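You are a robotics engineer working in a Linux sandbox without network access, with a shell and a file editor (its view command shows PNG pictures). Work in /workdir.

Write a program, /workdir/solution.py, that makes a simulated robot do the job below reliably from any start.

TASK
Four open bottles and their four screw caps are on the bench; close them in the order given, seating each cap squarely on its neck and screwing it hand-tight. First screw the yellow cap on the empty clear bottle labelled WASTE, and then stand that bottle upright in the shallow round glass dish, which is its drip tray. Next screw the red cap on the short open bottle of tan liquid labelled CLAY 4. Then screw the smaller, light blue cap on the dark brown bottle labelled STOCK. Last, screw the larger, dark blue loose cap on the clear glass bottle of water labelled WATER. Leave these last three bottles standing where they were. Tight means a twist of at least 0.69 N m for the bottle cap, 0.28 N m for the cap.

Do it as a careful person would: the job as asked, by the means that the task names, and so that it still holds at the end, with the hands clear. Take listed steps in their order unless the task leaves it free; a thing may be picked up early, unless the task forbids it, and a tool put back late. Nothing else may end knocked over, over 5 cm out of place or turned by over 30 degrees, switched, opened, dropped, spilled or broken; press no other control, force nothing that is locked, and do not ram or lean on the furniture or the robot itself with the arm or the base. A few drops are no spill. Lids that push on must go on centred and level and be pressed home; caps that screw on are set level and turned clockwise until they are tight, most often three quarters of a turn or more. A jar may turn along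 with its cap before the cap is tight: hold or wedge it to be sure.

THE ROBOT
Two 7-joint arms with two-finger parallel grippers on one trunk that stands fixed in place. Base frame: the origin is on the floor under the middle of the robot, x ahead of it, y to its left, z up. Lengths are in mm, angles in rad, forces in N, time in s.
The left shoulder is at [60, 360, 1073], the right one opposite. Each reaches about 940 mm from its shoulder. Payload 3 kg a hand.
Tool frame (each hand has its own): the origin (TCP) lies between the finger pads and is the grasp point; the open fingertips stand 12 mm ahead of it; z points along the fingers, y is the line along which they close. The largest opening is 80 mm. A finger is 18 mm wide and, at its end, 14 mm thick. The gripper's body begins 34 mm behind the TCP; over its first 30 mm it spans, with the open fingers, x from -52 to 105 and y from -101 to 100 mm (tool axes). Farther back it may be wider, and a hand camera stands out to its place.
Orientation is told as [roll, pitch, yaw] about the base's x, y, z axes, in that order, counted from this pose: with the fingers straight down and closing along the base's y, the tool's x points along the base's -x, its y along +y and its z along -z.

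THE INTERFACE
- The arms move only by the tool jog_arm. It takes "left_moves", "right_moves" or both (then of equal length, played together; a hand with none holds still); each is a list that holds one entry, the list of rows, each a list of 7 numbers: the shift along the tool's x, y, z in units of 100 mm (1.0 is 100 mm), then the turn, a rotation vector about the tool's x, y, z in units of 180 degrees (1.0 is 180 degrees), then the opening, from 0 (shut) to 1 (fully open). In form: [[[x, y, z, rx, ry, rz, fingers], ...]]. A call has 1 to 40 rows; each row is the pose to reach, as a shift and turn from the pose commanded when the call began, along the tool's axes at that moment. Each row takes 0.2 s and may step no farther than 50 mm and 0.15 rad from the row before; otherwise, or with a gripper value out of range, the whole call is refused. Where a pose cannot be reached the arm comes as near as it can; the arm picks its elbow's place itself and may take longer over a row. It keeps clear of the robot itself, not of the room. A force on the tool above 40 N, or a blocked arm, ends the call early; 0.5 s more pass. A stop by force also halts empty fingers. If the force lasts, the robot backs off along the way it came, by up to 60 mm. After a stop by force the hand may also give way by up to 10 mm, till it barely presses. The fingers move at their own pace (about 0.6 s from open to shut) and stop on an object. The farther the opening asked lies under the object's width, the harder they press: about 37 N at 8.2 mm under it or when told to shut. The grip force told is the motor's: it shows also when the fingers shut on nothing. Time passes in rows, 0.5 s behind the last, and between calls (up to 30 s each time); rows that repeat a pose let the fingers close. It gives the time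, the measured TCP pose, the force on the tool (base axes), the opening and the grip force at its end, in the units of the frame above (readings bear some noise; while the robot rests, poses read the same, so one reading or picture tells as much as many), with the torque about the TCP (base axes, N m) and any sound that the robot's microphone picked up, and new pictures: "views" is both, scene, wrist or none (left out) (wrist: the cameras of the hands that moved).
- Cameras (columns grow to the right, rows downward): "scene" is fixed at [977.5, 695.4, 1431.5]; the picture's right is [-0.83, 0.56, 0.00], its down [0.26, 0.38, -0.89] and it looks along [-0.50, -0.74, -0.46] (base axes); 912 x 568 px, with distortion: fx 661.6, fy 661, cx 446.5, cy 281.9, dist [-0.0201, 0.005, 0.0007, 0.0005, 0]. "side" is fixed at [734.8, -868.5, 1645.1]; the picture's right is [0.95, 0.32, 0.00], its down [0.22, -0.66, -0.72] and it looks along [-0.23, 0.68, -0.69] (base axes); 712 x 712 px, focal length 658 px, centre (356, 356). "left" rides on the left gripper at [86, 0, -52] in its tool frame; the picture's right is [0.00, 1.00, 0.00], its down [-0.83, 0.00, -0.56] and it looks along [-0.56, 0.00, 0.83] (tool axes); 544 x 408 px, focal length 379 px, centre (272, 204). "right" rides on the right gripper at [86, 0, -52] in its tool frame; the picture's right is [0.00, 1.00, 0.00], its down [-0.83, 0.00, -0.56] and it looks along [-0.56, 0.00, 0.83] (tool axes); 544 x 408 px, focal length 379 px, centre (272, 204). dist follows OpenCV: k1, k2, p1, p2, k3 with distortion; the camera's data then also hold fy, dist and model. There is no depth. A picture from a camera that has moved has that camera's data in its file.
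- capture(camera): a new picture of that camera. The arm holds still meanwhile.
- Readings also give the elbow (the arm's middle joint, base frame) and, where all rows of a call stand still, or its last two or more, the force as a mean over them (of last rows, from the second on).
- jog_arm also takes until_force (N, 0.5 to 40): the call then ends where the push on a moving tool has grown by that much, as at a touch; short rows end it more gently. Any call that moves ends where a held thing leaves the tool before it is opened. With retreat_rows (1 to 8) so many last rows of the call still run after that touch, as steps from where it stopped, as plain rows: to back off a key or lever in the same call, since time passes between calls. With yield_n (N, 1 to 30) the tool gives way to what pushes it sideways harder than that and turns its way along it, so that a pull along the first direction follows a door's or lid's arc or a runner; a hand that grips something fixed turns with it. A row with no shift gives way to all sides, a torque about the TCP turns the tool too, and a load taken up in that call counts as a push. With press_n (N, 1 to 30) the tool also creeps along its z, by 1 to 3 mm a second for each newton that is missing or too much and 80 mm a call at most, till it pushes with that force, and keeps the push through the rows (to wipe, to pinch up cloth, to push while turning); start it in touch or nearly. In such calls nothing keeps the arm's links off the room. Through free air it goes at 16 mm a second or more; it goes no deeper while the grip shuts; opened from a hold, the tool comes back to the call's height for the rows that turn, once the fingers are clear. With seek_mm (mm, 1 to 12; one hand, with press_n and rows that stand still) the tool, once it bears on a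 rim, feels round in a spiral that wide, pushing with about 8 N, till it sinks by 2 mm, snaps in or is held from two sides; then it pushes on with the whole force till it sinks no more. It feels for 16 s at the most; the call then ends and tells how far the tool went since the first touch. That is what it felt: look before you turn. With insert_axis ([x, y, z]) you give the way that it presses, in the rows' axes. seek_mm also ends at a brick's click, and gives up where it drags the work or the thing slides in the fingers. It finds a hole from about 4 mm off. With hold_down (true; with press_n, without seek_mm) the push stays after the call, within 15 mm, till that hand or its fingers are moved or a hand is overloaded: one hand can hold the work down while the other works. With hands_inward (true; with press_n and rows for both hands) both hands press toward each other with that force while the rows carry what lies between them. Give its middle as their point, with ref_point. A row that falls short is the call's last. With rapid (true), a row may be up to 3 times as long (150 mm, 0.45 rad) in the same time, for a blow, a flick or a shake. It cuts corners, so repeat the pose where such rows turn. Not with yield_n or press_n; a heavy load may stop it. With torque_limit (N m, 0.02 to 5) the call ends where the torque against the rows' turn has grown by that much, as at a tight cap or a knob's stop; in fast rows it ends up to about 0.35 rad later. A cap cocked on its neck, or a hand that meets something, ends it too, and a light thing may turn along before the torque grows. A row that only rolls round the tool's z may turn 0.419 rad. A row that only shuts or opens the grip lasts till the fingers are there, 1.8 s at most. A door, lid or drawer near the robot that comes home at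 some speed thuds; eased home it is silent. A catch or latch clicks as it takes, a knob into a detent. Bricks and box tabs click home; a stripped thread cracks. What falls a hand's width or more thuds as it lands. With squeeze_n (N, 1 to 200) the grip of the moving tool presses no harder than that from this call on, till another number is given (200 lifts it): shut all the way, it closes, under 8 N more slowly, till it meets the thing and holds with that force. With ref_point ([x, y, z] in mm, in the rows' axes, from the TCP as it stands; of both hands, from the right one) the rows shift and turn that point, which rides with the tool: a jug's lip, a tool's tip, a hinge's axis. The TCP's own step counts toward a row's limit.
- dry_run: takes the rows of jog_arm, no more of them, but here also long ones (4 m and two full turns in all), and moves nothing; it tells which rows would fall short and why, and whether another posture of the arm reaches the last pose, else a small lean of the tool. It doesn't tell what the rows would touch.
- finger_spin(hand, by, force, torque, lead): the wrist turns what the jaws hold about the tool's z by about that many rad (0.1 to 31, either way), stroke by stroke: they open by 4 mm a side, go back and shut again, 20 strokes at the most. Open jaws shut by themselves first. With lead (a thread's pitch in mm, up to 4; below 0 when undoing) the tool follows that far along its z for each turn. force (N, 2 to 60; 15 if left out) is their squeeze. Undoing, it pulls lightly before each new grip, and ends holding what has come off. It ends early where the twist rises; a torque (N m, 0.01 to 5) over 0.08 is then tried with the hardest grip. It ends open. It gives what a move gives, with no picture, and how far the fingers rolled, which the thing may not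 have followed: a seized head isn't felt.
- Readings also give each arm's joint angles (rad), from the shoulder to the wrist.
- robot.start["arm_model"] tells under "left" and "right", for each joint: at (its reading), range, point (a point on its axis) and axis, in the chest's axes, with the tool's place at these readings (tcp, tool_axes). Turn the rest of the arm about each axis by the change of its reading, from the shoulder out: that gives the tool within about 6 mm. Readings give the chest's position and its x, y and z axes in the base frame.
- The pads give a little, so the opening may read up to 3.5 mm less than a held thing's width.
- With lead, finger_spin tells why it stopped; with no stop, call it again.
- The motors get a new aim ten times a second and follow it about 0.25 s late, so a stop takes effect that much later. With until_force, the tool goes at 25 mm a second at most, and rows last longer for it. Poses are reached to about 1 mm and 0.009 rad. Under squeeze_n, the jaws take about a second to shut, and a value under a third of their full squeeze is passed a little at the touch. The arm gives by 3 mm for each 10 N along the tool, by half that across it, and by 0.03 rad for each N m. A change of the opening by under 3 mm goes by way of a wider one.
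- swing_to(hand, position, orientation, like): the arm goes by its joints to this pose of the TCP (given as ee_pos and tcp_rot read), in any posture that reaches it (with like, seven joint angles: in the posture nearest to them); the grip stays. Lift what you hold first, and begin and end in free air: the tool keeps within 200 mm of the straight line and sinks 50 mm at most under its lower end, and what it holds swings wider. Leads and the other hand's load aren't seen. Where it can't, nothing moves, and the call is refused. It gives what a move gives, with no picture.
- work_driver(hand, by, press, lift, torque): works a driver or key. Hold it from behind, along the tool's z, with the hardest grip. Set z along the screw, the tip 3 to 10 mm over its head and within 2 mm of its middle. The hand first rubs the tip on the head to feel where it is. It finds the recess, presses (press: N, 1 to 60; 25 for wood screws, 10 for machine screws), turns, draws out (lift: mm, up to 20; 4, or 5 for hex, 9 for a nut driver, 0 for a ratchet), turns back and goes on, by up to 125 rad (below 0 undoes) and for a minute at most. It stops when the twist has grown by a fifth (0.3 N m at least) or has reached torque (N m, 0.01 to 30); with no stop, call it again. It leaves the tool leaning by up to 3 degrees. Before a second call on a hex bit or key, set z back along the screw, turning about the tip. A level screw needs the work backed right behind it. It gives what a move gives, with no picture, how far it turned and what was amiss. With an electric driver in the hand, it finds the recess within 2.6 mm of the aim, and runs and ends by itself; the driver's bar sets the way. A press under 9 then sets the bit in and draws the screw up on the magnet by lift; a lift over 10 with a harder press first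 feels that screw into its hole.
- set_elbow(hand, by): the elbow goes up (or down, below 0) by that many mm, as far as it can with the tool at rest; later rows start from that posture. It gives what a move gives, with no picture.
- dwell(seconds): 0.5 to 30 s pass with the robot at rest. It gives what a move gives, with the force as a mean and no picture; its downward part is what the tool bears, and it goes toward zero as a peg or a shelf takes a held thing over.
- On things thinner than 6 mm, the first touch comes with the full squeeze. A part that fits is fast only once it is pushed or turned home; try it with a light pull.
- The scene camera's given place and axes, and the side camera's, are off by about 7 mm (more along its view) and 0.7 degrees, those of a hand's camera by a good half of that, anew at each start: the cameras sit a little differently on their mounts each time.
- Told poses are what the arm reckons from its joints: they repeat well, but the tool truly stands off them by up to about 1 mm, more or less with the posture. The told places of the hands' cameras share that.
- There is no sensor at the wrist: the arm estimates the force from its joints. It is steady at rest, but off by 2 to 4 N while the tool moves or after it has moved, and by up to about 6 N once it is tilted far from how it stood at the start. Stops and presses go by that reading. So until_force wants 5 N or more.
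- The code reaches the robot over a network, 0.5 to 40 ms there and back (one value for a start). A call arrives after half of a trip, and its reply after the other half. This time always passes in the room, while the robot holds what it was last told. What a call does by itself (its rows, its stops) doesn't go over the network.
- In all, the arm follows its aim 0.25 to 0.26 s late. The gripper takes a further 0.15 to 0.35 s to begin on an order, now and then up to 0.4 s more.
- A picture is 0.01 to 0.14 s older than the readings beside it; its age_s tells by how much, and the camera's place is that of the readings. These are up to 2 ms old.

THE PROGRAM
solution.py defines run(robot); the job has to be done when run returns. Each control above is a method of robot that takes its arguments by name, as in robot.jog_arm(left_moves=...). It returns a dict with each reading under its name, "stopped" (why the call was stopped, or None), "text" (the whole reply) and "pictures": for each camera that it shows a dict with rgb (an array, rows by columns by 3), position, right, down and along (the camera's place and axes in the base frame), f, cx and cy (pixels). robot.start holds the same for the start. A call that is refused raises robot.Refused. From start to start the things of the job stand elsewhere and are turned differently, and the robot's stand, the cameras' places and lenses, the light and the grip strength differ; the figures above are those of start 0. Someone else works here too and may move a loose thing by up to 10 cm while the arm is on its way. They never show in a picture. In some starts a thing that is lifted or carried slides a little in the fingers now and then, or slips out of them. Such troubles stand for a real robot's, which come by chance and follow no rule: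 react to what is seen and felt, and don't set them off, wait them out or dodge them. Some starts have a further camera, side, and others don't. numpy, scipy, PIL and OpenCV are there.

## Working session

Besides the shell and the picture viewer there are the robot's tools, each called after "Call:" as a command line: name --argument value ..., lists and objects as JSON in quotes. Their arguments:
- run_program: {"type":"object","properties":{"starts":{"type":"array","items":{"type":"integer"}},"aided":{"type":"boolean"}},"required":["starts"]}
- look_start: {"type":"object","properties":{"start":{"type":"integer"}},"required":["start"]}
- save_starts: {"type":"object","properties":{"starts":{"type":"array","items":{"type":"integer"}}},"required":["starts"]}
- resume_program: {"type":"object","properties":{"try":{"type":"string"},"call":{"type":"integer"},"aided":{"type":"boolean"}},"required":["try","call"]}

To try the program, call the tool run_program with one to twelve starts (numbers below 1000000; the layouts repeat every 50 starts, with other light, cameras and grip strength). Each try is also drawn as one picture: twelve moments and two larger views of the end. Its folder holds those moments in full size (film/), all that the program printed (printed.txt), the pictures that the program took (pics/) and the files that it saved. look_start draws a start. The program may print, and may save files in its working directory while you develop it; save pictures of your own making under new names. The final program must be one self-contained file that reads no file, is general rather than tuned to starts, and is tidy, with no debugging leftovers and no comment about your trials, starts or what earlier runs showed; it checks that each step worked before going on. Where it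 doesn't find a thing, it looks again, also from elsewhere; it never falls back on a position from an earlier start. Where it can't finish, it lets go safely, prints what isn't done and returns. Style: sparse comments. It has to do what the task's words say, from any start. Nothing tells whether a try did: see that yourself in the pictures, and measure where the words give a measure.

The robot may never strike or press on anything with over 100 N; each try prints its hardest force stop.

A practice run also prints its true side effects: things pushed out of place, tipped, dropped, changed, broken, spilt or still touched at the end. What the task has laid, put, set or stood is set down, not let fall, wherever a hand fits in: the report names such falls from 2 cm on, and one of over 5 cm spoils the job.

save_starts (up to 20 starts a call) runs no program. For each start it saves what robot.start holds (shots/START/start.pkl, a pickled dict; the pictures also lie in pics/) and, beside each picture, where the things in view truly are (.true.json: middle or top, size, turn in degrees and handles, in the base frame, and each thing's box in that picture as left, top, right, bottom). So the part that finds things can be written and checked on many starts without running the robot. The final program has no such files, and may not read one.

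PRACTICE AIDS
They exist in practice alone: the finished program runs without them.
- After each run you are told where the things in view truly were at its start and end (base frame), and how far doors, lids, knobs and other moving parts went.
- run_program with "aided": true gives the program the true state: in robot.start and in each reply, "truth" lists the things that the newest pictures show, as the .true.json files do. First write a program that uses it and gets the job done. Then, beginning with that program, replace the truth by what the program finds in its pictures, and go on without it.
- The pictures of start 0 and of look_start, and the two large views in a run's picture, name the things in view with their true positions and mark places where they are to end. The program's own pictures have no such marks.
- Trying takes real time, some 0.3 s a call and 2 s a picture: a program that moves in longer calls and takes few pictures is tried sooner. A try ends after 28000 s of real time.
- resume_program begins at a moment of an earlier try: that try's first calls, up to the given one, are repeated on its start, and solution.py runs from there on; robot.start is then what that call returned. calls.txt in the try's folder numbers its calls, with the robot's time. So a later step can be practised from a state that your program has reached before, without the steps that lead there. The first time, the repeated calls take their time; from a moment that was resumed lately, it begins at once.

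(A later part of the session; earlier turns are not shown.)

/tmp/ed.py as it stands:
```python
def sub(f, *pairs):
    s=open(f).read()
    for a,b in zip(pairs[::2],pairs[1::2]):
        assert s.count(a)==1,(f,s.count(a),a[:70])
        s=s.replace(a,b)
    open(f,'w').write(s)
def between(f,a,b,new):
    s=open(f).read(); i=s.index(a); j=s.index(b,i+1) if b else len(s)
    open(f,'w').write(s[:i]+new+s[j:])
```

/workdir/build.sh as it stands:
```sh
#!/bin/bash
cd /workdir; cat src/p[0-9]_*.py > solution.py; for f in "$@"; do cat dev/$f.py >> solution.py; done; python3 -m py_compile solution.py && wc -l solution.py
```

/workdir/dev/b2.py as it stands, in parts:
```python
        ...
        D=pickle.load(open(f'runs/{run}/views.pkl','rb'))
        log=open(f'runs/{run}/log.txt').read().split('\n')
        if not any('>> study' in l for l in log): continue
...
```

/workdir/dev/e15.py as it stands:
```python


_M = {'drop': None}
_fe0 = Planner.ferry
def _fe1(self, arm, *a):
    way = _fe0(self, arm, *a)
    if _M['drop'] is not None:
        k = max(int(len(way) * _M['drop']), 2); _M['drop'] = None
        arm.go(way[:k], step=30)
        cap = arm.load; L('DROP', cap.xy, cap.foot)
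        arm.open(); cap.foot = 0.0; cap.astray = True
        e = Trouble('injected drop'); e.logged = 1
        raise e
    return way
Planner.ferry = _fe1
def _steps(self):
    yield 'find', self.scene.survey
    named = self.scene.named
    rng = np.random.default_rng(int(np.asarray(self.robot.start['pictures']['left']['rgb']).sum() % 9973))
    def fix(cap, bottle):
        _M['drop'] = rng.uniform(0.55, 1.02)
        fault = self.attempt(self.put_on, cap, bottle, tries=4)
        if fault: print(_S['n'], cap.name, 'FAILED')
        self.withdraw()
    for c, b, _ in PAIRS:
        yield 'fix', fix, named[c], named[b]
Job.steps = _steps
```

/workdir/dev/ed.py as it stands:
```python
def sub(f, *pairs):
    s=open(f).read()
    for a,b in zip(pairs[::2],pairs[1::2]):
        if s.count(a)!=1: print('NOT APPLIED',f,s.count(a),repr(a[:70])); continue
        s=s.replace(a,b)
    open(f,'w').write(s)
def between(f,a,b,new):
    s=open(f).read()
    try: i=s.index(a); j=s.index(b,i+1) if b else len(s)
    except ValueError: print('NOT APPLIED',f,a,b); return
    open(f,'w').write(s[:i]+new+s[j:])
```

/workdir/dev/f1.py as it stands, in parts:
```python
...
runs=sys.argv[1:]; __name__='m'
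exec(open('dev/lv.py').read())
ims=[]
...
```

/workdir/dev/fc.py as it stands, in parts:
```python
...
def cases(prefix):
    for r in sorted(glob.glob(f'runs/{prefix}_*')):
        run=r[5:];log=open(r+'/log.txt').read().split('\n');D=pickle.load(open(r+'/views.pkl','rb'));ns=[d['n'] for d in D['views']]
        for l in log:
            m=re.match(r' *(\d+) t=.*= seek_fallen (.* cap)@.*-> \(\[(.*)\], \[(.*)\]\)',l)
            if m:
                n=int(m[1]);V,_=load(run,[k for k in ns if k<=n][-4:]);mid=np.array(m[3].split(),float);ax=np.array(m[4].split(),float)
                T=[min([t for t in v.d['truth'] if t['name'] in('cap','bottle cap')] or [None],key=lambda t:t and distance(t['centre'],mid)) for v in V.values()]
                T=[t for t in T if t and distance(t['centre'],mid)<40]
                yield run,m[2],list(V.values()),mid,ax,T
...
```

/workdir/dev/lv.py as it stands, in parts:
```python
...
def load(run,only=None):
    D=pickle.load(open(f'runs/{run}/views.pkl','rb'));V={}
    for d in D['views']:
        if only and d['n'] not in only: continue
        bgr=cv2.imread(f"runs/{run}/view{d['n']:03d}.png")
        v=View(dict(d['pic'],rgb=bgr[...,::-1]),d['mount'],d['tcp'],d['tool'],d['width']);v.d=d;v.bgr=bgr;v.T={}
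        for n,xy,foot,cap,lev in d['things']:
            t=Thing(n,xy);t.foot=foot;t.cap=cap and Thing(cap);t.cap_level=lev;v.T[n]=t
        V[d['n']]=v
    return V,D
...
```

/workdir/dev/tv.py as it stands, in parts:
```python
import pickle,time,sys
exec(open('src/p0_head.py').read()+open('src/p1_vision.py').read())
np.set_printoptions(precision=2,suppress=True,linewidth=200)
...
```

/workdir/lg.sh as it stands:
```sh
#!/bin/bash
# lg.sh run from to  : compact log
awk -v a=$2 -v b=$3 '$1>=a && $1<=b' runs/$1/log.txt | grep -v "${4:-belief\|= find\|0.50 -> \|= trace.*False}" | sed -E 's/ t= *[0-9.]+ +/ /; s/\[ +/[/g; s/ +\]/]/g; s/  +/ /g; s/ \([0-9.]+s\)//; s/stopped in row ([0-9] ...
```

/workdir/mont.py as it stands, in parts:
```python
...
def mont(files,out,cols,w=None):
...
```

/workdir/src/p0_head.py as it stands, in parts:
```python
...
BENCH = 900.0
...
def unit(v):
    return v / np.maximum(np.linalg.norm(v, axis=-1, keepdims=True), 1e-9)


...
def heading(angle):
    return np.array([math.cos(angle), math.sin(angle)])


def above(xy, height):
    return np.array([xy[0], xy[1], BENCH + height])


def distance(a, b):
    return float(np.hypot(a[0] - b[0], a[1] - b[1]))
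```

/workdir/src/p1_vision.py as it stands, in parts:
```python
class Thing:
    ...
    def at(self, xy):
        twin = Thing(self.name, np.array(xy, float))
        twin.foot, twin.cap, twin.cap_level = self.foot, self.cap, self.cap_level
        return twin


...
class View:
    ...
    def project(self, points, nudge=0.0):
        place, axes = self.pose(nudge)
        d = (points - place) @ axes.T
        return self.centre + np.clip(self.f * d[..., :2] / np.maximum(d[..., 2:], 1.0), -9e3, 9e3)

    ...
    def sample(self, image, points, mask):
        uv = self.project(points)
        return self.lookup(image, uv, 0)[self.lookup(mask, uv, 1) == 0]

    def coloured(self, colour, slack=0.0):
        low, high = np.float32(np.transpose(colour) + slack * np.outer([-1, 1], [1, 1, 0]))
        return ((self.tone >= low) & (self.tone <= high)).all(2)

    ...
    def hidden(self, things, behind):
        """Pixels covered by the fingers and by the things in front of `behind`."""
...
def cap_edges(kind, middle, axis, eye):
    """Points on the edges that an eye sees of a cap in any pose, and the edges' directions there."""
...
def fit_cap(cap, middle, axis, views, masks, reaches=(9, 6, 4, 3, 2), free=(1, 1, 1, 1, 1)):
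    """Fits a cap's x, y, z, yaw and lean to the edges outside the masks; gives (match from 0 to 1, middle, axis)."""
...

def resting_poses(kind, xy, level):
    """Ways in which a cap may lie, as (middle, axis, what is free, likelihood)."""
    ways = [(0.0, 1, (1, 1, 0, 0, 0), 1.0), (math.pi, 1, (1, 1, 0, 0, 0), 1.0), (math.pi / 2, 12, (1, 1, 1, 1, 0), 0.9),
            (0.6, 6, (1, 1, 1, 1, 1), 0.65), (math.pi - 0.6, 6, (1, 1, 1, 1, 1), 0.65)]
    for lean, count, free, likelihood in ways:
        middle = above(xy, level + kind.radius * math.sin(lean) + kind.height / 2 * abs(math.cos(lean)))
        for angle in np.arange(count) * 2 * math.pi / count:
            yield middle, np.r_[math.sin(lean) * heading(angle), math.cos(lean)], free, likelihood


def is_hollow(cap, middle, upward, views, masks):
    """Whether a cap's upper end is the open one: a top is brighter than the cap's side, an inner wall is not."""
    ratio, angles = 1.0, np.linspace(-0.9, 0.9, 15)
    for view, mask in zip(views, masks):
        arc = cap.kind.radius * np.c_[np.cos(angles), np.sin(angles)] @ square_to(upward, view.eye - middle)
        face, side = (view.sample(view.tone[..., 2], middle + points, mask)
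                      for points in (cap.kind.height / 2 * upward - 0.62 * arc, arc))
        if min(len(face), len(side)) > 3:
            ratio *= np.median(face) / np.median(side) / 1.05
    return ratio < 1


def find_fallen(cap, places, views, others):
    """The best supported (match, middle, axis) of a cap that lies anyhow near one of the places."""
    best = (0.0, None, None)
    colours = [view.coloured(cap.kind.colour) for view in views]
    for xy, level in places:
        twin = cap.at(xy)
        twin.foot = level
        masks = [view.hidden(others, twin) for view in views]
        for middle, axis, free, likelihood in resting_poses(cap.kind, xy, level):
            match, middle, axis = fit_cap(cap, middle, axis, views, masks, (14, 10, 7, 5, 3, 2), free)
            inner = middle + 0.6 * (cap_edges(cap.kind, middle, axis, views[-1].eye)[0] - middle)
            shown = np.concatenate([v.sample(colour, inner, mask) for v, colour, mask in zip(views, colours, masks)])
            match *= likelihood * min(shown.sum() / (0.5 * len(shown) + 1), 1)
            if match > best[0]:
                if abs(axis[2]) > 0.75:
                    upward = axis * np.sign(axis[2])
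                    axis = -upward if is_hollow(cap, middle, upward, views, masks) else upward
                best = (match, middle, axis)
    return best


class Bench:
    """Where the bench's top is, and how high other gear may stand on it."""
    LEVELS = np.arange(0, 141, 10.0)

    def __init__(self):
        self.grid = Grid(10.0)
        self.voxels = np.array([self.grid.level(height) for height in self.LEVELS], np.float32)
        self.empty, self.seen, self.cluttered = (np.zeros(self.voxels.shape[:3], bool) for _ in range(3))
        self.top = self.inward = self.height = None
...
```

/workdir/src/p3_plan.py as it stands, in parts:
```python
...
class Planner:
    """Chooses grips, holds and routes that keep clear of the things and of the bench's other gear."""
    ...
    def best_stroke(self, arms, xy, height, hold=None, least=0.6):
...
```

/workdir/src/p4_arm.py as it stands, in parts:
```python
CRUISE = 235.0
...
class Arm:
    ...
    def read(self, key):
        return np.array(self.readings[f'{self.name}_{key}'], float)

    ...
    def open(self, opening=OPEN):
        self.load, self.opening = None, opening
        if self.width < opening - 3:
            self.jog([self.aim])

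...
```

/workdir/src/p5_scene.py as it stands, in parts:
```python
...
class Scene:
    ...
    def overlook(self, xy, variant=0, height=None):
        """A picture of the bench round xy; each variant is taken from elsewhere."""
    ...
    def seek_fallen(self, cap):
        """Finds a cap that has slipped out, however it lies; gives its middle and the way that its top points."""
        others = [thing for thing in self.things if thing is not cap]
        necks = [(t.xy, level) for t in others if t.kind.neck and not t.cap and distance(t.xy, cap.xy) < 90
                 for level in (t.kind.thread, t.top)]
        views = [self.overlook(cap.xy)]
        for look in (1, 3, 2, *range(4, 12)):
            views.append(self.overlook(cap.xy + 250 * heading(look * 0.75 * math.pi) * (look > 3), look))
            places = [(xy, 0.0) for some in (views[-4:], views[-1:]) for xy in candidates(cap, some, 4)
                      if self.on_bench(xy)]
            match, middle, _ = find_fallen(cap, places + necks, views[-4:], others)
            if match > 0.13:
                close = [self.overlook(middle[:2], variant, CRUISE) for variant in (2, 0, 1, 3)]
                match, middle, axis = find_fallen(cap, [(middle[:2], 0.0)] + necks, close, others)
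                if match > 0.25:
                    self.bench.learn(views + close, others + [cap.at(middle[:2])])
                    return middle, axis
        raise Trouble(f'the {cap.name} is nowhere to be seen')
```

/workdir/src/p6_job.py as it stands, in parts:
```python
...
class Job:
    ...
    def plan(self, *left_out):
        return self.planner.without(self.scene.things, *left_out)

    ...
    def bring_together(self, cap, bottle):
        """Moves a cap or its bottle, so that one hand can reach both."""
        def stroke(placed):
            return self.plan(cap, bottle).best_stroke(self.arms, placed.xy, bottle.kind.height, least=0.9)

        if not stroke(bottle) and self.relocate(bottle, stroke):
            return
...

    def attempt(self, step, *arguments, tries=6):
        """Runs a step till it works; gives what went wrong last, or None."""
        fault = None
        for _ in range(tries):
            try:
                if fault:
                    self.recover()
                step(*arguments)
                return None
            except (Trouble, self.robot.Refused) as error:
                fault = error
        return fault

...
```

```bash
cd /workdir && cat > dev/f2.py <<'E'
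import sys,re
cases=sys.argv[1:]; __name__='m'
exec(open('dev/lv.py').read())
ims=[]
for c in cases:
    run,end=c.split(':'); end=int(end)
    log=open(f'runs/{run}/log.txt').read().split('\n')
    drop=[l for l in log if ' DROP ' in l and int(l.split()[0])<end][-1]; n0=int(drop.split()[0])
    D=pickle.load(open(f'runs/{run}/views.pkl','rb'))
    r0=int(next(l for l in log if '>> retrieve' in l and int(l.split()[0])>n0).split()[0])
    ns=[d['n'] for d in D['views'] if d['n']>r0][:3]
    V,_=load(run,ns)
    print(run,re.sub(' +',' ',drop))
    for l in [l for l in log if l and n0<int(l.split()[0])<=end and ('= seek_fallen' in l)][:2]: print('   ',re.sub(' +',' ',l)[-90:])
    for n in (ns[0],ns[2]):
        im=V[n].bgr.copy(); cv2.putText(im,f'{run[-3:]}:{n}',(5,20),0,.7,(0,0,255),2); ims.append(im)
mont.mont(ims,'v/m.png',4,400)
E
OMP_NUM_THREADS=1 python3 dev/f2.py 030_start{417:122,418:653,420:387,422:140,422:663,422:833,424:191,424:349,464:503,464:1005}
```

```text
030_start417  49 t= 106.4 DROP [717.55 126.53] 131.79999999999995
    3.6 = seek_fallen yellow cap@[717.55 126.53]^0.0 -> ([717.44 126.65 913. ], [ 0. -0. 1.]) 
030_start418 224 t= 446.4 DROP [643. 25.37] 171.3012985472244
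030_start420 306 t= 639.2 DROP [807.17 -14.64] 161.30326467590817
    eek_fallen light blue cap@[807.17 -14.64]^0.0 -> ([ 883.27 -146.14 913. ], [-0. -0. -1.]) 
    _fallen light blue cap@[ 883.27 -146.14]^-0.0 -> ([ 883.23 -146.26 913. ], [-0. -0. -1.]) 
030_start422  48 t= 106.2 DROP [618. 27.81] 172.79983810197496
030_start422 259 t= 634.0 DROP [740.56 162.44] 132.20194257294543
030_start422 678 t=1621.4 DROP [638.5 71.24] 172.6022444806806
    ek_fallen light blue cap@[638.5 71.24]^0.0 -> ([691.52 143.77 923.49], [-0.75 0.66 -0. ]) 
    k_fallen light blue cap@[701.26 135.15]^23.5 -> ([691.46 143.8 923.42], [-0.74 0.67 0. ]) 
030_start424 119 t= 254.7 DROP [770.12 181.28] 132.39843793519526
    89.1 = seek_fallen red cap@[770.12 181.28]^0.0 -> ([835.13 421.28 915.5 ], [-0. -0. -1.]) 
    0.6 = seek_fallen red cap@[835.13 421.28]^-0.0 -> ([835.17 421.34 915.5 ], [-0. -0. -1.]) 
030_start424 248 t= 542.5 DROP [ 748.3 -216.06] 171.7939364250019
    fallen dark blue cap@[ 748.3 -216.06]^0.0 -> ([ 775.9 -236.62 926.5 ], [ 0.43 -0.9 -0. ]) 
    allen dark blue cap@[ 770.32 -224.88]^26.5 -> ([ 775.83 -236.8 926.91], [ 0.43 -0.9 0. ]) 
030_start464  49 t= 105.7 DROP [755.31 -7.95] 176.40022199309715
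030_start464 610 t=1407.5 DROP [ 750.5 -352.35] 172.9003081122005
```

View /workdir/v/m.png

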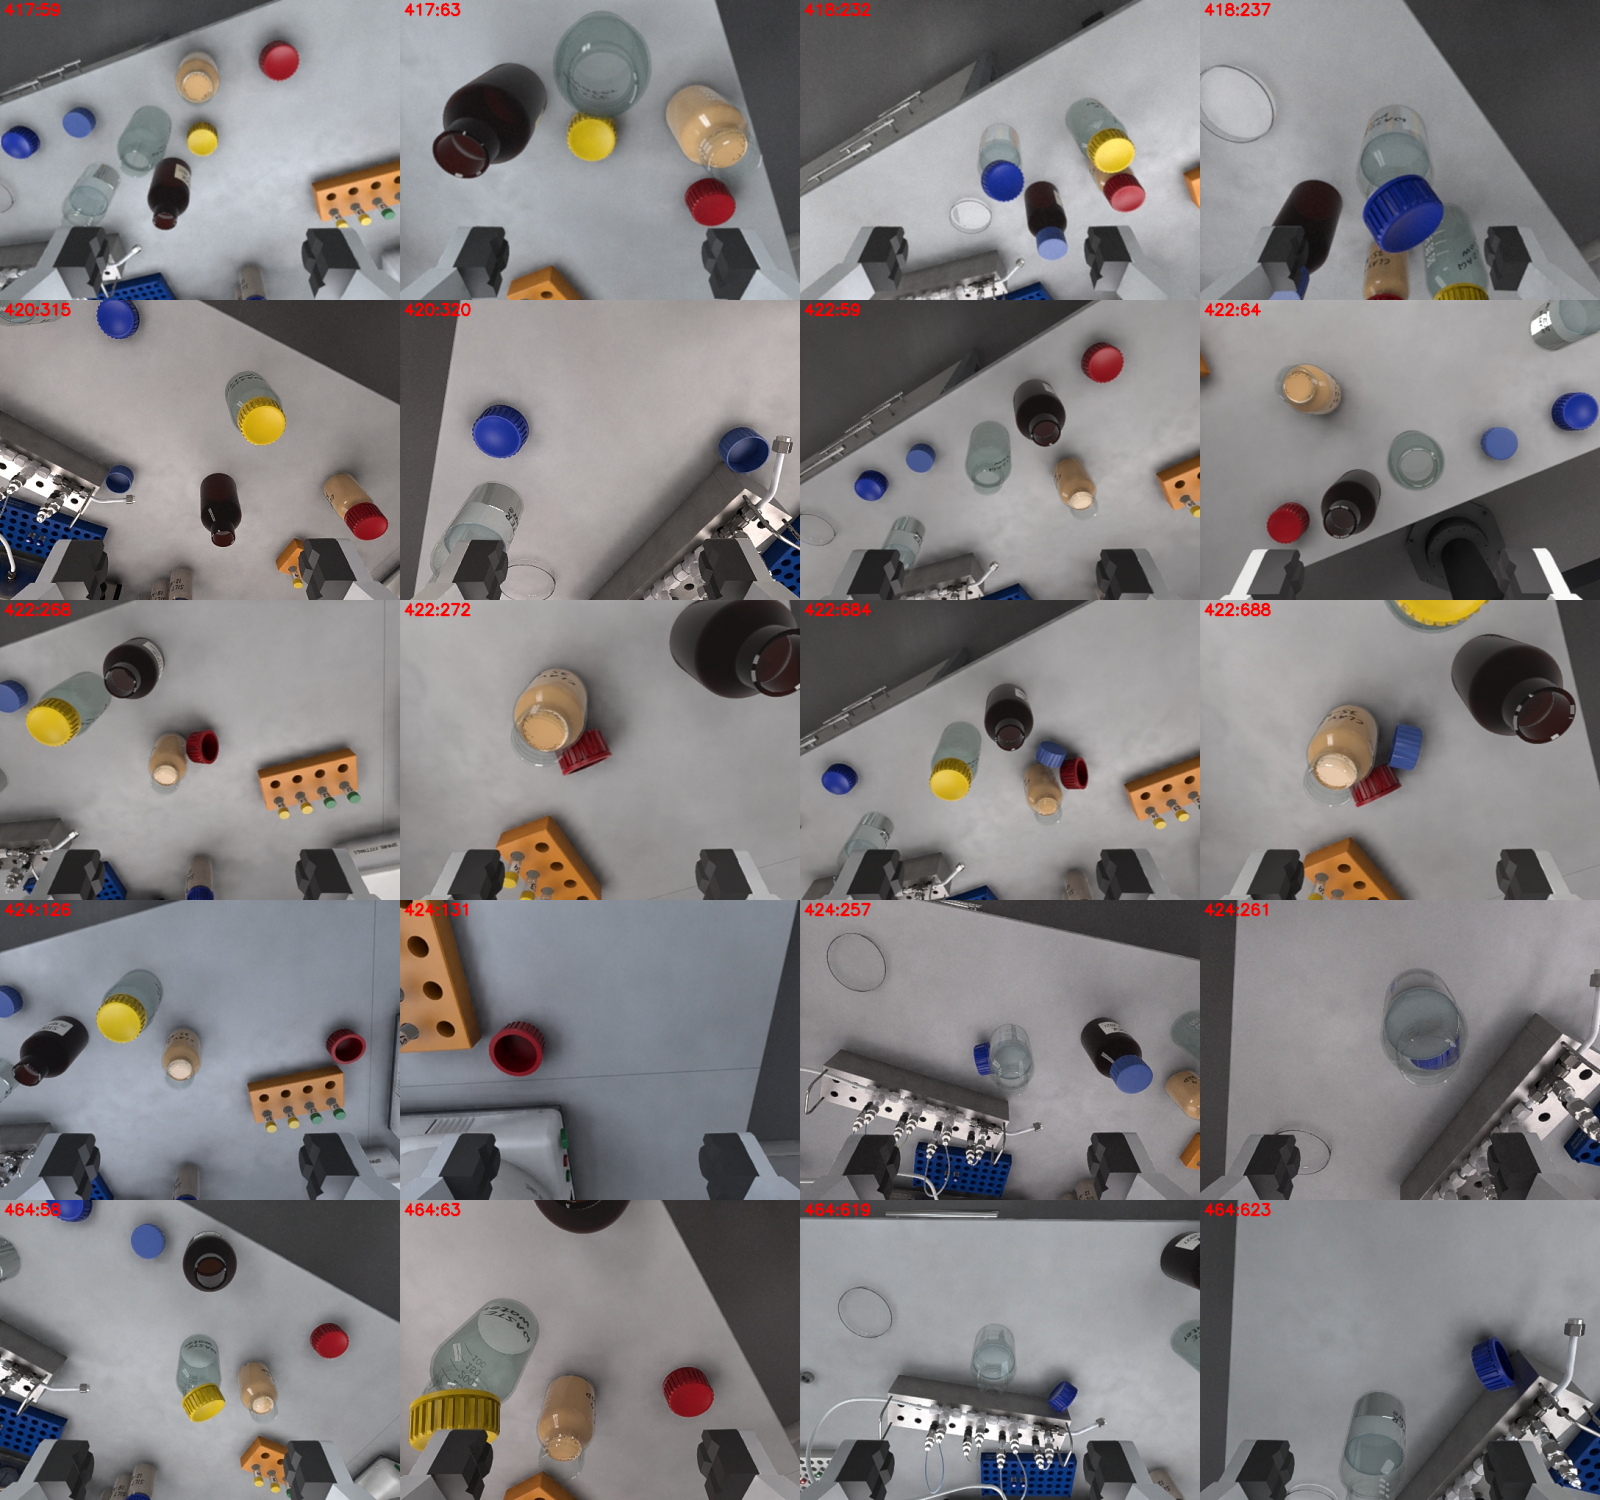

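```bash
cd /workdir && for c in 418:224:368 464:49:194 422:259:396; do IFS=: read r a b <<< $c; echo $r; awk -v a=$a -v b=$b '$1>=a && $1<=b' runs/030_start$r/log.txt | grep "= find_fallen" | sed -E 's/ t= *[0-9.]+ +/ /; s/  +/ /g; s/= find_fallen.*->//' | head -6; done; W=170 ./lg.sh 030_start417 70 122 | grep ">> \(bring\|make\|reloc\|lay\)\|= route\|TROUBLE"; W=170 ./lg.sh 030_start424 270 326 | grep ">> \(bring\|make\|reloc\|lay\)\|= route\|TROUBLE\|seek"
```

```text
418
235  (0.30, [ 639.42 32.22 1046.25], [-0.32 0.4 0.86]) 
244  (0.20, [ 639.86 31.31 1046.47], [-0.22 0.39 0.89]) 
246  (0.24, [ 641.36 30.77 1039.42], [ 0.4 -0.12 -0.91]) 
255  (0.19, [ 639.71 31.41 1046.39], [-0.23 0.39 0.89]) 
258  (0.28, [ 639.43 32.15 1046.02], [ 0.27 -0.45 -0.85]) 
266  (0.19, [ 639.76 31.4 1046.38], [-0.23 0.4 0.89]) 
464
 60  (0.41, [ 757.26 2.04 1045.84], [0.15 0.56 0.82]) 
 69  (0.12, [ 756.7 -2.24 1047.2 ], [-0.2 0.49 -0.85]) 
 74  (0.35, [ 757.27 1.87 1046.46], [0.13 0.56 0.82]) 
 84  (0.11, [ 755.28 -9.63 1047.62], [ 0.89 0.45 -0. ]) 
 89  (0.39, [ 757.49 1.99 1045.66], [0.15 0.56 0.82]) 
 99  (0.12, [ 759.75 -4.36 1047.48], [ 0.79 -0.62 0. ]) 
422
270  (0.28, [740.32 163.3 915.5 ], [-0. 0. 1.]) 
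279  (0.17, [739.58 162.81 915.5 ], [-0. 0. 1.]) 
281  (0.26, [740.15 163.09 915.5 ], [ 0. -0. -1.]) 
290  (0.17, [739.52 162.69 915.5 ], [-0. 0. 1.]) 
293  (0.35, [739.39 162.91 930.46], [ 0.05 -0.88 -0.48]) 
301  (0.18, [739.4 163.03 915.5 ], [-0. 0. 1.]) 
 86 !! TROUBLE put_on Trouble('no arm reaches both the yellow cap and the WASTE bottle')
 92 >> bring_together yellow cap@[717.36 126.91]^-0.0 WASTE bottle@[879.74 70.67]^0.0
 92 >> relocate WASTE bottle@[879.74 70.67]^0.0 fn
 92 = route WASTE bottle@[879.74 70.67]^0.0 [860. 90.] (left, right) -> Route(left tilt -28 off 0 lift 17.0 [879.74 70.67]->[860. 90.] n3) 
107 !! TROUBLE put_on Trouble('no arm reaches both the yellow cap and the WASTE bottle')
112 >> bring_together yellow cap@[717.32 127.01]^-0.0 WASTE bottle@[860.28 91.46]^0.0
116 >> lay_aside left
122 !! TROUBLE put_on Trouble('no arm reaches both the yellow cap and the WASTE bottle')
294 = seek_fallen dark blue cap@[770.32 -224.88]^26.5 -> ([775.83 -236.8 926.91], [0.43 -0.9 0.]) 
294 >> make_room dark blue cap@[770.19 -225.08]^26.9
301 !! TROUBLE make_room Trouble('no hand fits round the dark blue cap')
318 = seek_fallen dark blue cap@[770.19 -225.08]^26.9 -> ([775.7 -236.73 926.91], [0.43 -0.9 0.]) 
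318 >> make_room dark blue cap@[770.07 -225.01]^26.9
325 !! TROUBLE make_room Trouble('no hand fits round the dark blue cap')
```

```bash
cd /workdir && cat > dev/f3.py <<'E'
import sys,re
cases=sys.argv[1:]; __name__='m'
exec(open('dev/lv.py').read())
ims=[]
for c in cases:
    run,end,name=c.split(':'); end=int(end)
    log=open(f'runs/{run}/log.txt').read().split('\n')
    prev=[l for l in log if '= find_fallen' in l and int(l.split()[0])<end][-1]
    mid,ax=[np.array(x.split(),float) for x in re.findall(r'\[([^\]]*)\]',prev.split('->')[1])]
    D=pickle.load(open(f'runs/{run}/views.pkl','rb'))
    V,_=load(run,[d['n'] for d in D['views'] if d['n']<=end][-4:])
    for v in V.values():
        im=cv2.resize(v.bgr,None,fx=2,fy=2); cap=Thing(name,mid[:2]); cap.foot=max(mid[2]-925,0)
        m=v.hidden([t for t in v.T.values() if t.name!=name],cap)
        cv2.drawContours(im,[c*2 for c in cv2.findContours(m,0,1)[0]],-1,(255,0,255))
        for u in v.project(cap_edges(cap.kind,mid,unit(ax),v.eye)[0]): cv2.circle(im,tuple(int(x) for x in u*2),2,(0,255,0),-1)
        ims.append(im[60:700,230:870])
mont.mont(ims,'v/m.png',4,350)
E
OMP_NUM_THREADS=1 python3 dev/f3.py "030_start418:244:dark blue cap" "030_start464:69:yellow cap" "030_start422:301:red cap"
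```

```text
(no output)
```

View /workdir/v/m.png

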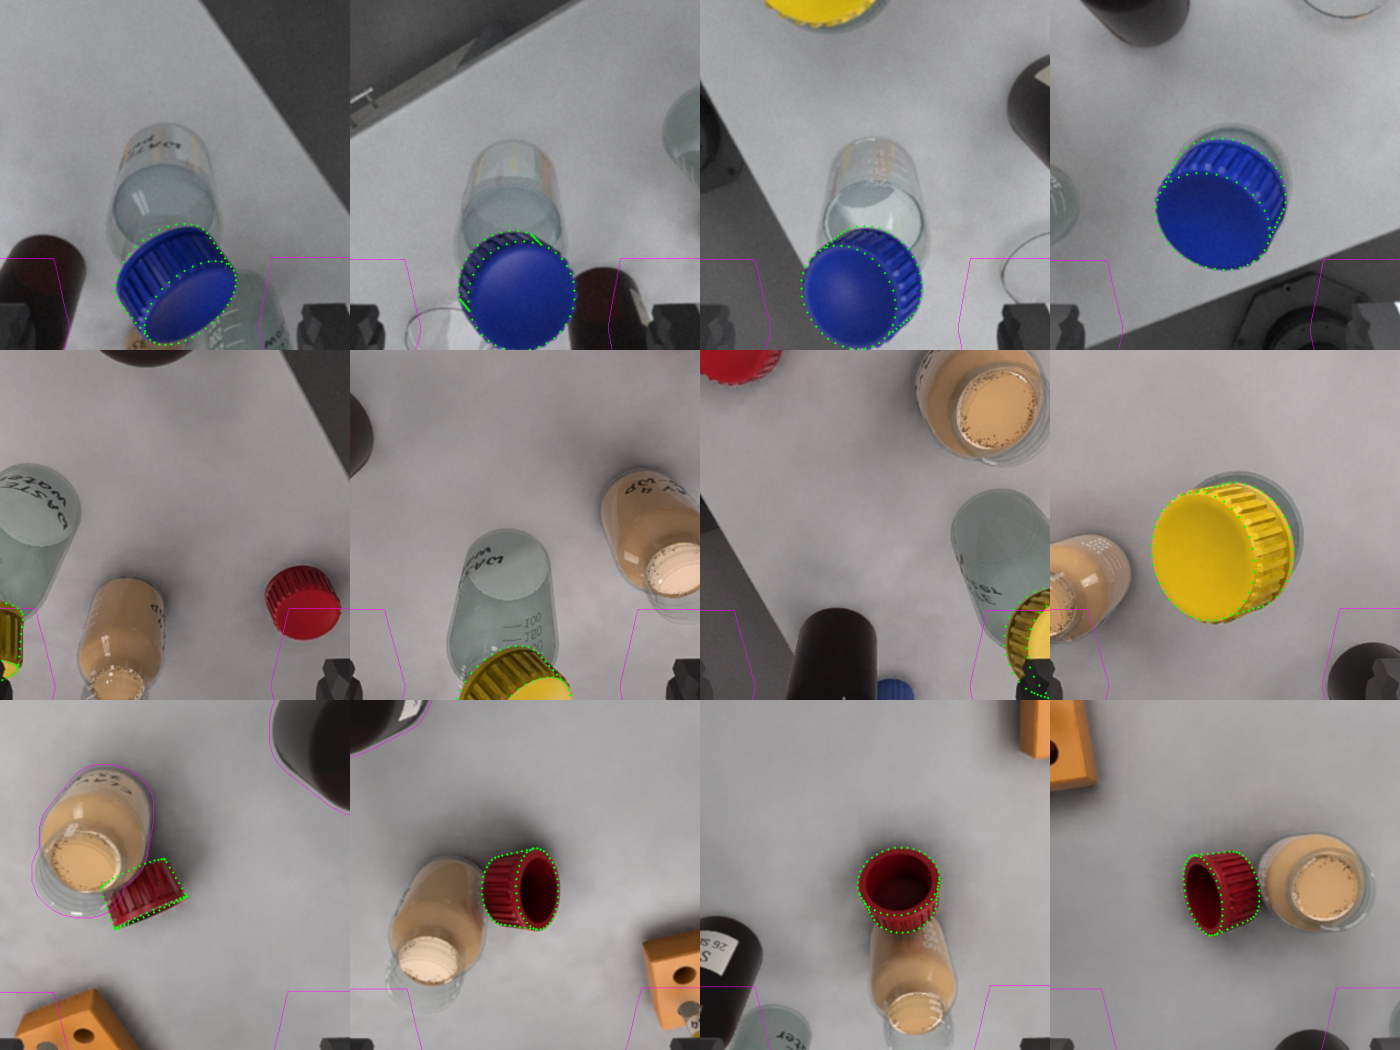

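```bash
cd /workdir && cat > /tmp/e.py <<'E'
exec(open('dev/ed.py').read())
between('src/p1_vision.py','def resting_poses(','def is_hollow(','''# Which of a cap's x, y, z, yaw and lean are free, and how likely it is to lie that way.
FLAT, ON_SIDE, LEANING = ((1, 1, 0, 0, 0), 1.0), ((1, 1, 1, 1, 0), 0.9), ((1, 1, 1, 1, 1), 0.65)


def resting_poses(kind, places):
    """Ways in which a cap may lie at these (xy, level) places, as (middle, axis, manner)."""
    ways = [(0.0, 1, FLAT), (math.pi, 1, FLAT), (math.pi / 2, 12, ON_SIDE),
            (0.6, 6, LEANING), (math.pi / 2, 6, LEANING), (math.pi - 0.6, 6, LEANING)]
    return [(above(xy, level + kind.radius * math.sin(lean) + kind.height / 2 * abs(math.cos(lean))),
             np.r_[math.sin(lean) * heading(k * 2 * math.pi / count), math.cos(lean)], manner)
            for xy, level in places for lean, count, manner in ways for k in range(count)]


''')
between('src/p1_vision.py','def find_fallen(','class Bench:','''def find_fallen(cap, poses, views, others):
    """The best supported (match, middle, axis) of a cap that lies about as in one of the poses."""
    best, best_worth = (0.0, None, None), 0.0
    colours = [view.coloured(cap.kind.colour) for view in views]
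    for middle, axis, (free, likelihood) in poses:
        twin = cap.at(middle[:2])
        twin.foot = max(middle[2] - BENCH - 35, 0.0)
        masks = [view.hidden(others, twin) for view in views]
        match, middle, axis = fit_cap(cap, middle, axis, views, masks, (14, 10, 7, 5, 3, 2), free)
        inner = middle + 0.6 * (cap_edges(cap.kind, middle, axis, views[-1].eye)[0] - middle)
        shown = np.concatenate([v.sample(colour, inner, mask) for v, colour, mask in zip(views, colours, masks)])
        match *= min(shown.sum() / (0.5 * len(shown) + 1), 1)
        if match * likelihood > best_worth:
            upward = axis * np.sign(axis[2])
            if upward[2] > 0.75:
                axis = -upward if not twin.foot and is_hollow(cap, middle, upward, views, masks) else upward
            best, best_worth = (match, middle, axis), match * likelihood
    return best


''')
sub('src/p5_scene.py','''            match, middle, _ = find_fallen(cap, places + necks, views[-4:], others)
            if match > 0.13:
                close = [self.overlook(middle[:2], variant, CRUISE) for variant in (2, 0, 1, 3)]
                match, middle, axis = find_fallen(cap, [(middle[:2], 0.0)] + necks, close, others)
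''','''            match, middle, axis = find_fallen(cap, resting_poses(cap.kind, places + necks), views[-4:], others)
            if match > 0.14:
                close = [self.overlook(middle[:2], variant, CRUISE) for variant in (2, 0, 1, 3)]
                poses = resting_poses(cap.kind, [(middle[:2], 0.0)] + necks) + [(middle, axis, LEANING)]
                match, middle, axis = find_fallen(cap, poses, close, others)
''')
sub('src/p6_job.py','''        def stroke(placed):
            return self.plan(cap, bottle).best_stroke(self.arms, placed.xy, bottle.kind.height, least=0.9)

        if not stroke(bottle) and''','''        def stroke(placed, least=0.9):
            return self.plan(cap, bottle).best_stroke(self.arms, placed.xy, bottle.kind.height, least=least)

        if not stroke(bottle, 0.45) and''','*arguments, tries=6)','*arguments, tries=8)')
E
python3 /tmp/e.py; cat > dev/f4.py <<'E'
import sys,re
cases=sys.argv[1:]; __name__='m'
exec(open('dev/lv.py').read())
def parse(l):
    r=l.split('->')[1]; a=[np.array(x.split(),float) for x in re.findall(r'\[([^\]]*)\]',r)]
    return float(r.split('(')[1].split(',')[0]),*(a or (None,None))
for run in cases:
    run=run.split('/')[1]
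    log=open(f'runs/{run}/log.txt').read().split('\n'); D=pickle.load(open(f'runs/{run}/views.pkl','rb'))
    F=[i for i,l in enumerate(log) if '= find_fallen' in l]; seen=set()
    for a,b in zip(F,F[1:]):
        if sum('>> overlook' in l and l.rstrip().endswith('235.00') for l in log[a:b])!=4: continue
        name=log[b].split('find_fallen ')[1].split('@')[0]; end=int(log[b].split()[0])
        _,mid,ax=parse(log[a]); s0,m0,a0=parse(log[b])
        key=(name,tuple(np.round(mid/15)),tuple(np.round(ax*1.5)))
        if key in seen: continue
        seen.add(key)
        V,_=load(run,[d['n'] for d in D['views'] if d['n']<=end][-4:]); views=list(V.values())
        others=[t for t in views[-1].T.values() if t.name!=name]; cap=views[-1].T[name]
        necks=[(t.xy,lv) for t in others if t.kind.neck and not t.cap and distance(t.xy,cap.xy)<90 for lv in (t.kind.thread,t.top)]
        t0=time.time(); s,m,x=find_fallen(cap,resting_poses(cap.kind,[(mid[:2],0.)]+necks)+[(mid,unit(ax),LEANING)],views,others)
        same=s0>.25 and s>.25 and np.linalg.norm(m-m0)<3 and x@a0>.97
        print('same' if same else f'{run[-3:]} {end} {name} old {s0} {m0} {a0} new {s:.2f} {m} {x} {time.time()-t0:.0f}s',flush=True)
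E
ls -d runs/030_* | OMP_NUM_THREADS=1 timeout 570 xargs -n 1 -P 2 python3 dev/f4.py | sed -E 's/ +/ /g; s/\.[0-9]+ ([0-9-]{2})/ \1/g' | sort | uniq -c | cut -c5-170
```

```text
  1 415 205 light blue cap old 0.12 [ 668 -281 919.79] [0.02 0.32 0.95] new 0.18 [ 668 -282 919.19] [0.04 0.34 0.94] 2s
  1 418 244 dark blue cap old 0.2 [ 639 31 1046.47] [-0.22 0.39 0.89] new 0.38 [ 639 32 1046.36] [-0.25 0.47 0.85] 2s
  1 418 255 dark blue cap old 0.19 [ 639 31 1046.39] [-0.23 0.39 0.89] new 0.29 [ 639 31 1046.39] [-0.23 0.39 0.89] 2s
  1 418 266 dark blue cap old 0.19 [ 639 31 1046.38] [-0.23 0.4 0.89] new 0.29 [ 639 31 1046.38] [-0.23 0.4 0.89] 2s
  1 418 326 dark blue cap old 0.19 [ 639 31 1046.4 ] [-0.24 0.39 0.89] new 0.30 [ 639 31 1046.4 ] [-0.24 0.39 0.89] 2s
  1 418 481 dark blue cap old 0.2 [ 640. 31 1046.31] [-0.21 0.42 0.88] new 0.31 [ 640. 31 1046.31] [-0.21 0.42 0.88] 2s
  1 422 279 red cap old 0.17 [739 162 915.5 ] [-0. 0. 1.] new 0.17 [739 162 915.5 ] [-0. 0. 1.] 2s
  1 422 290 red cap old 0.17 [739 162 915.5 ] [-0. 0. 1.] new 0.17 [739 162 915.5 ] [-0. 0. 1.] 2s
  1 422 301 red cap old 0.18 [739 163 915.5 ] [-0. 0. 1.] new 0.56 [739 163 931.44] [ 0 -0 -0.5 ] 2s
  1 422 315 red cap old 0.2 [738 163 915.5 ] [-0. 0. 1.] new 0.39 [738 164 928.84] [-0.05 0.85 0.52] 2s
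  1 422 360 red cap old 0.19 [738 163 915.5 ] [-0. 0. 1.] new 0.19 [738 163 915.5 ] [-0. 0. 1.] 2s
  1 422 370 red cap old 0.19 [739 163 915.5 ] [-0. 0. 1.] new 0.19 [739 163 915.5 ] [-0. 0. 1.] 2s
  1 422 505 red cap old 0.17 [740 162 915.5 ] [-0. 0. 1.] new 0.17 [740 162 915.5 ] [-0. 0. 1.] 2s
  1 422 521 red cap old 0.19 [739 162 915.5 ] [-0. 0. 1.] new 0.19 [739 162 915.5 ] [-0. 0. 1.] 2s
  1 464 112 yellow cap old 0.13 [ 758 -5 1034. ] [-0. -0. 1.] new 0.61 [ 757.1 1 1045.8 ] [0.13 0.56 0.81] 2s
  1 464 125 yellow cap old 0.14 [ 756 -5 1066.02] [-1. -0 -0. ] new 0.15 [ 756 -5 1066.02] [-1. -0 -0. ] 2s
  1 464 274 yellow cap old 0.13 [ 756 -5 1065.82] [-1. -0 -0. ] new 0.15 [ 756 -5 1065.82] [-1. -0 -0. ] 2s
  1 464 629 dark blue cap old 0.11 [ 856 -220 930.88] [ 0.58 0 -0. ] new 0.13 [ 856 -220 930.97] [ 0.58 0 -0. ] 2s
  1 464 651 dark blue cap old 0.19 [ 841 -240 929.3 ] [-0 -0.79 0. ] new 0.21 [ 841 -240 929.3 ] [-0 -0.79 0. ] 2s
  1 464 666 dark blue cap old 0.1 [ 848 -229 931.47] [0.43 0.9 0. ] new 0.12 [ 848 -229 931.51] [0.43 0.9 0. ] 2s
  1 464 676 dark blue cap old 0.13 [ 848 -230 930.62] [ 0.52 0 -0. ] new 0.14 [ 848 -230 930.66] [ 0.52 0 -0. ] 2s
  1 464 69 yellow cap old 0.12 [ 756 -2 1047.2 ] [-0.2 0 -0.85] new 0.60 [ 757.28 2 1046.08] [0.13 0.56 0.82] 2s
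  1 464 693 dark blue cap old 0.1 [ 849 -228 913. ] [ 0. -0. -1.] new 0.10 [ 849 -228 913. ] [ 0. -0. -1.] 2s
  1 464 704 dark blue cap old 0.16 [ 841 -239 927.77] [-0 -0.8 0. ] new 0.38 [ 844 -236 927.56] [-0 -0 -0.25] 2s
  1 464 734 dark blue cap old 0.15 [ 841 -239 927.54] [-0 -0.8 0. ] new 0.38 [ 844 -236 927.99] [-0 -0 -0.25] 2s
  1 464 994 dark blue cap old 0.11 [ 848 -228 913. ] [-0. -0. 1.] new 0.11 [ 848 -228 913. ] [-0. -0. 1.] 2s
 62 same
```

```bash
cd /workdir && cat > /tmp/e.py <<'E'
exec(open('dev/ed.py').read())
sub('src/p1_vision.py','''    ways = [(0.0, 1, FLAT), (math.pi, 1, FLAT), (math.pi / 2, 12, ON_SIDE),
            (0.6, 6, LEANING), (math.pi / 2, 6, LEANING), (math.pi - 0.6, 6, LEANING)]
''','''    ways = [(0.0, 1, FLAT), (math.pi, 1, FLAT), (math.pi / 2, 12, ON_SIDE)]
    ways += [(lean, 9, LEANING) for lean in np.radians([30, 60, 120, 150])]
''')
E
python3 /tmp/e.py; OMP_NUM_THREADS=1 timeout 570 python3 dev/f4.py runs/030_start422 | sed -E 's/ +/ /g' | sort | uniq -c | cut -c5-170
cat > dev/e16.py <<'E'


_fe2 = Planner.ferry
def _fe3(self, arm, goal, *a):
    if _M['drop'] is not None:
        rng = np.random.default_rng(int(_M['drop'] * 1e6)); _M['drop'] = 1.0
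        goal = goal + rng.uniform(0, 10) * heading(rng.uniform(-1.7, 1.7))
    return _fe2(self, arm, goal, *a)
Planner.ferry = _fe3
E
sed -i 's/tries=4/tries=3/' dev/e15.py; ./build.sh dbg e15 e16
```

```text
  1 422 279 red cap old 0.17 [739.58 162.81 915.5 ] [-0. 0. 1.] new 0.55 [739.15 163.02 931.53] [ 0.04 -0.87 -0.5 ] 2s
  1 422 290 red cap old 0.17 [739.52 162.69 915.5 ] [-0. 0. 1.] new 0.57 [739.02 163.05 931.48] [ 0.04 -0.87 -0.5 ] 2s
  1 422 301 red cap old 0.18 [739.4 163.03 915.5 ] [-0. 0. 1.] new 0.57 [739.13 163. 931.39] [ 0.04 -0.86 -0.5 ] 2s
  1 422 315 red cap old 0.2 [738.96 163.18 915.5 ] [-0. 0. 1.] new 0.48 [739.14 163.13 932.16] [ 0.04 -0.87 -0.49] 2s
  1 422 360 red cap old 0.19 [738.92 163.02 915.5 ] [-0. 0. 1.] new 0.58 [739.01 163.03 931.5 ] [ 0.04 -0.87 -0.5 ] 2s
  1 422 370 red cap old 0.19 [739.99 163.17 915.5 ] [-0. 0. 1.] new 0.52 [739.08 163.06 931.89] [ 0.03 -0.87 -0.49] 2s
  1 422 505 red cap old 0.17 [740.77 162.36 915.5 ] [-0. 0. 1.] new 0.56 [739.15 163.02 931.28] [ 0.04 -0.86 -0.5 ] 2s
  1 422 521 red cap old 0.19 [739.86 162.98 915.5 ] [-0. 0. 1.] new 0.55 [739.02 163.05 931.57] [ 0.04 -0.87 -0.5 ] 2s
  4 same
2025 solution.py
```

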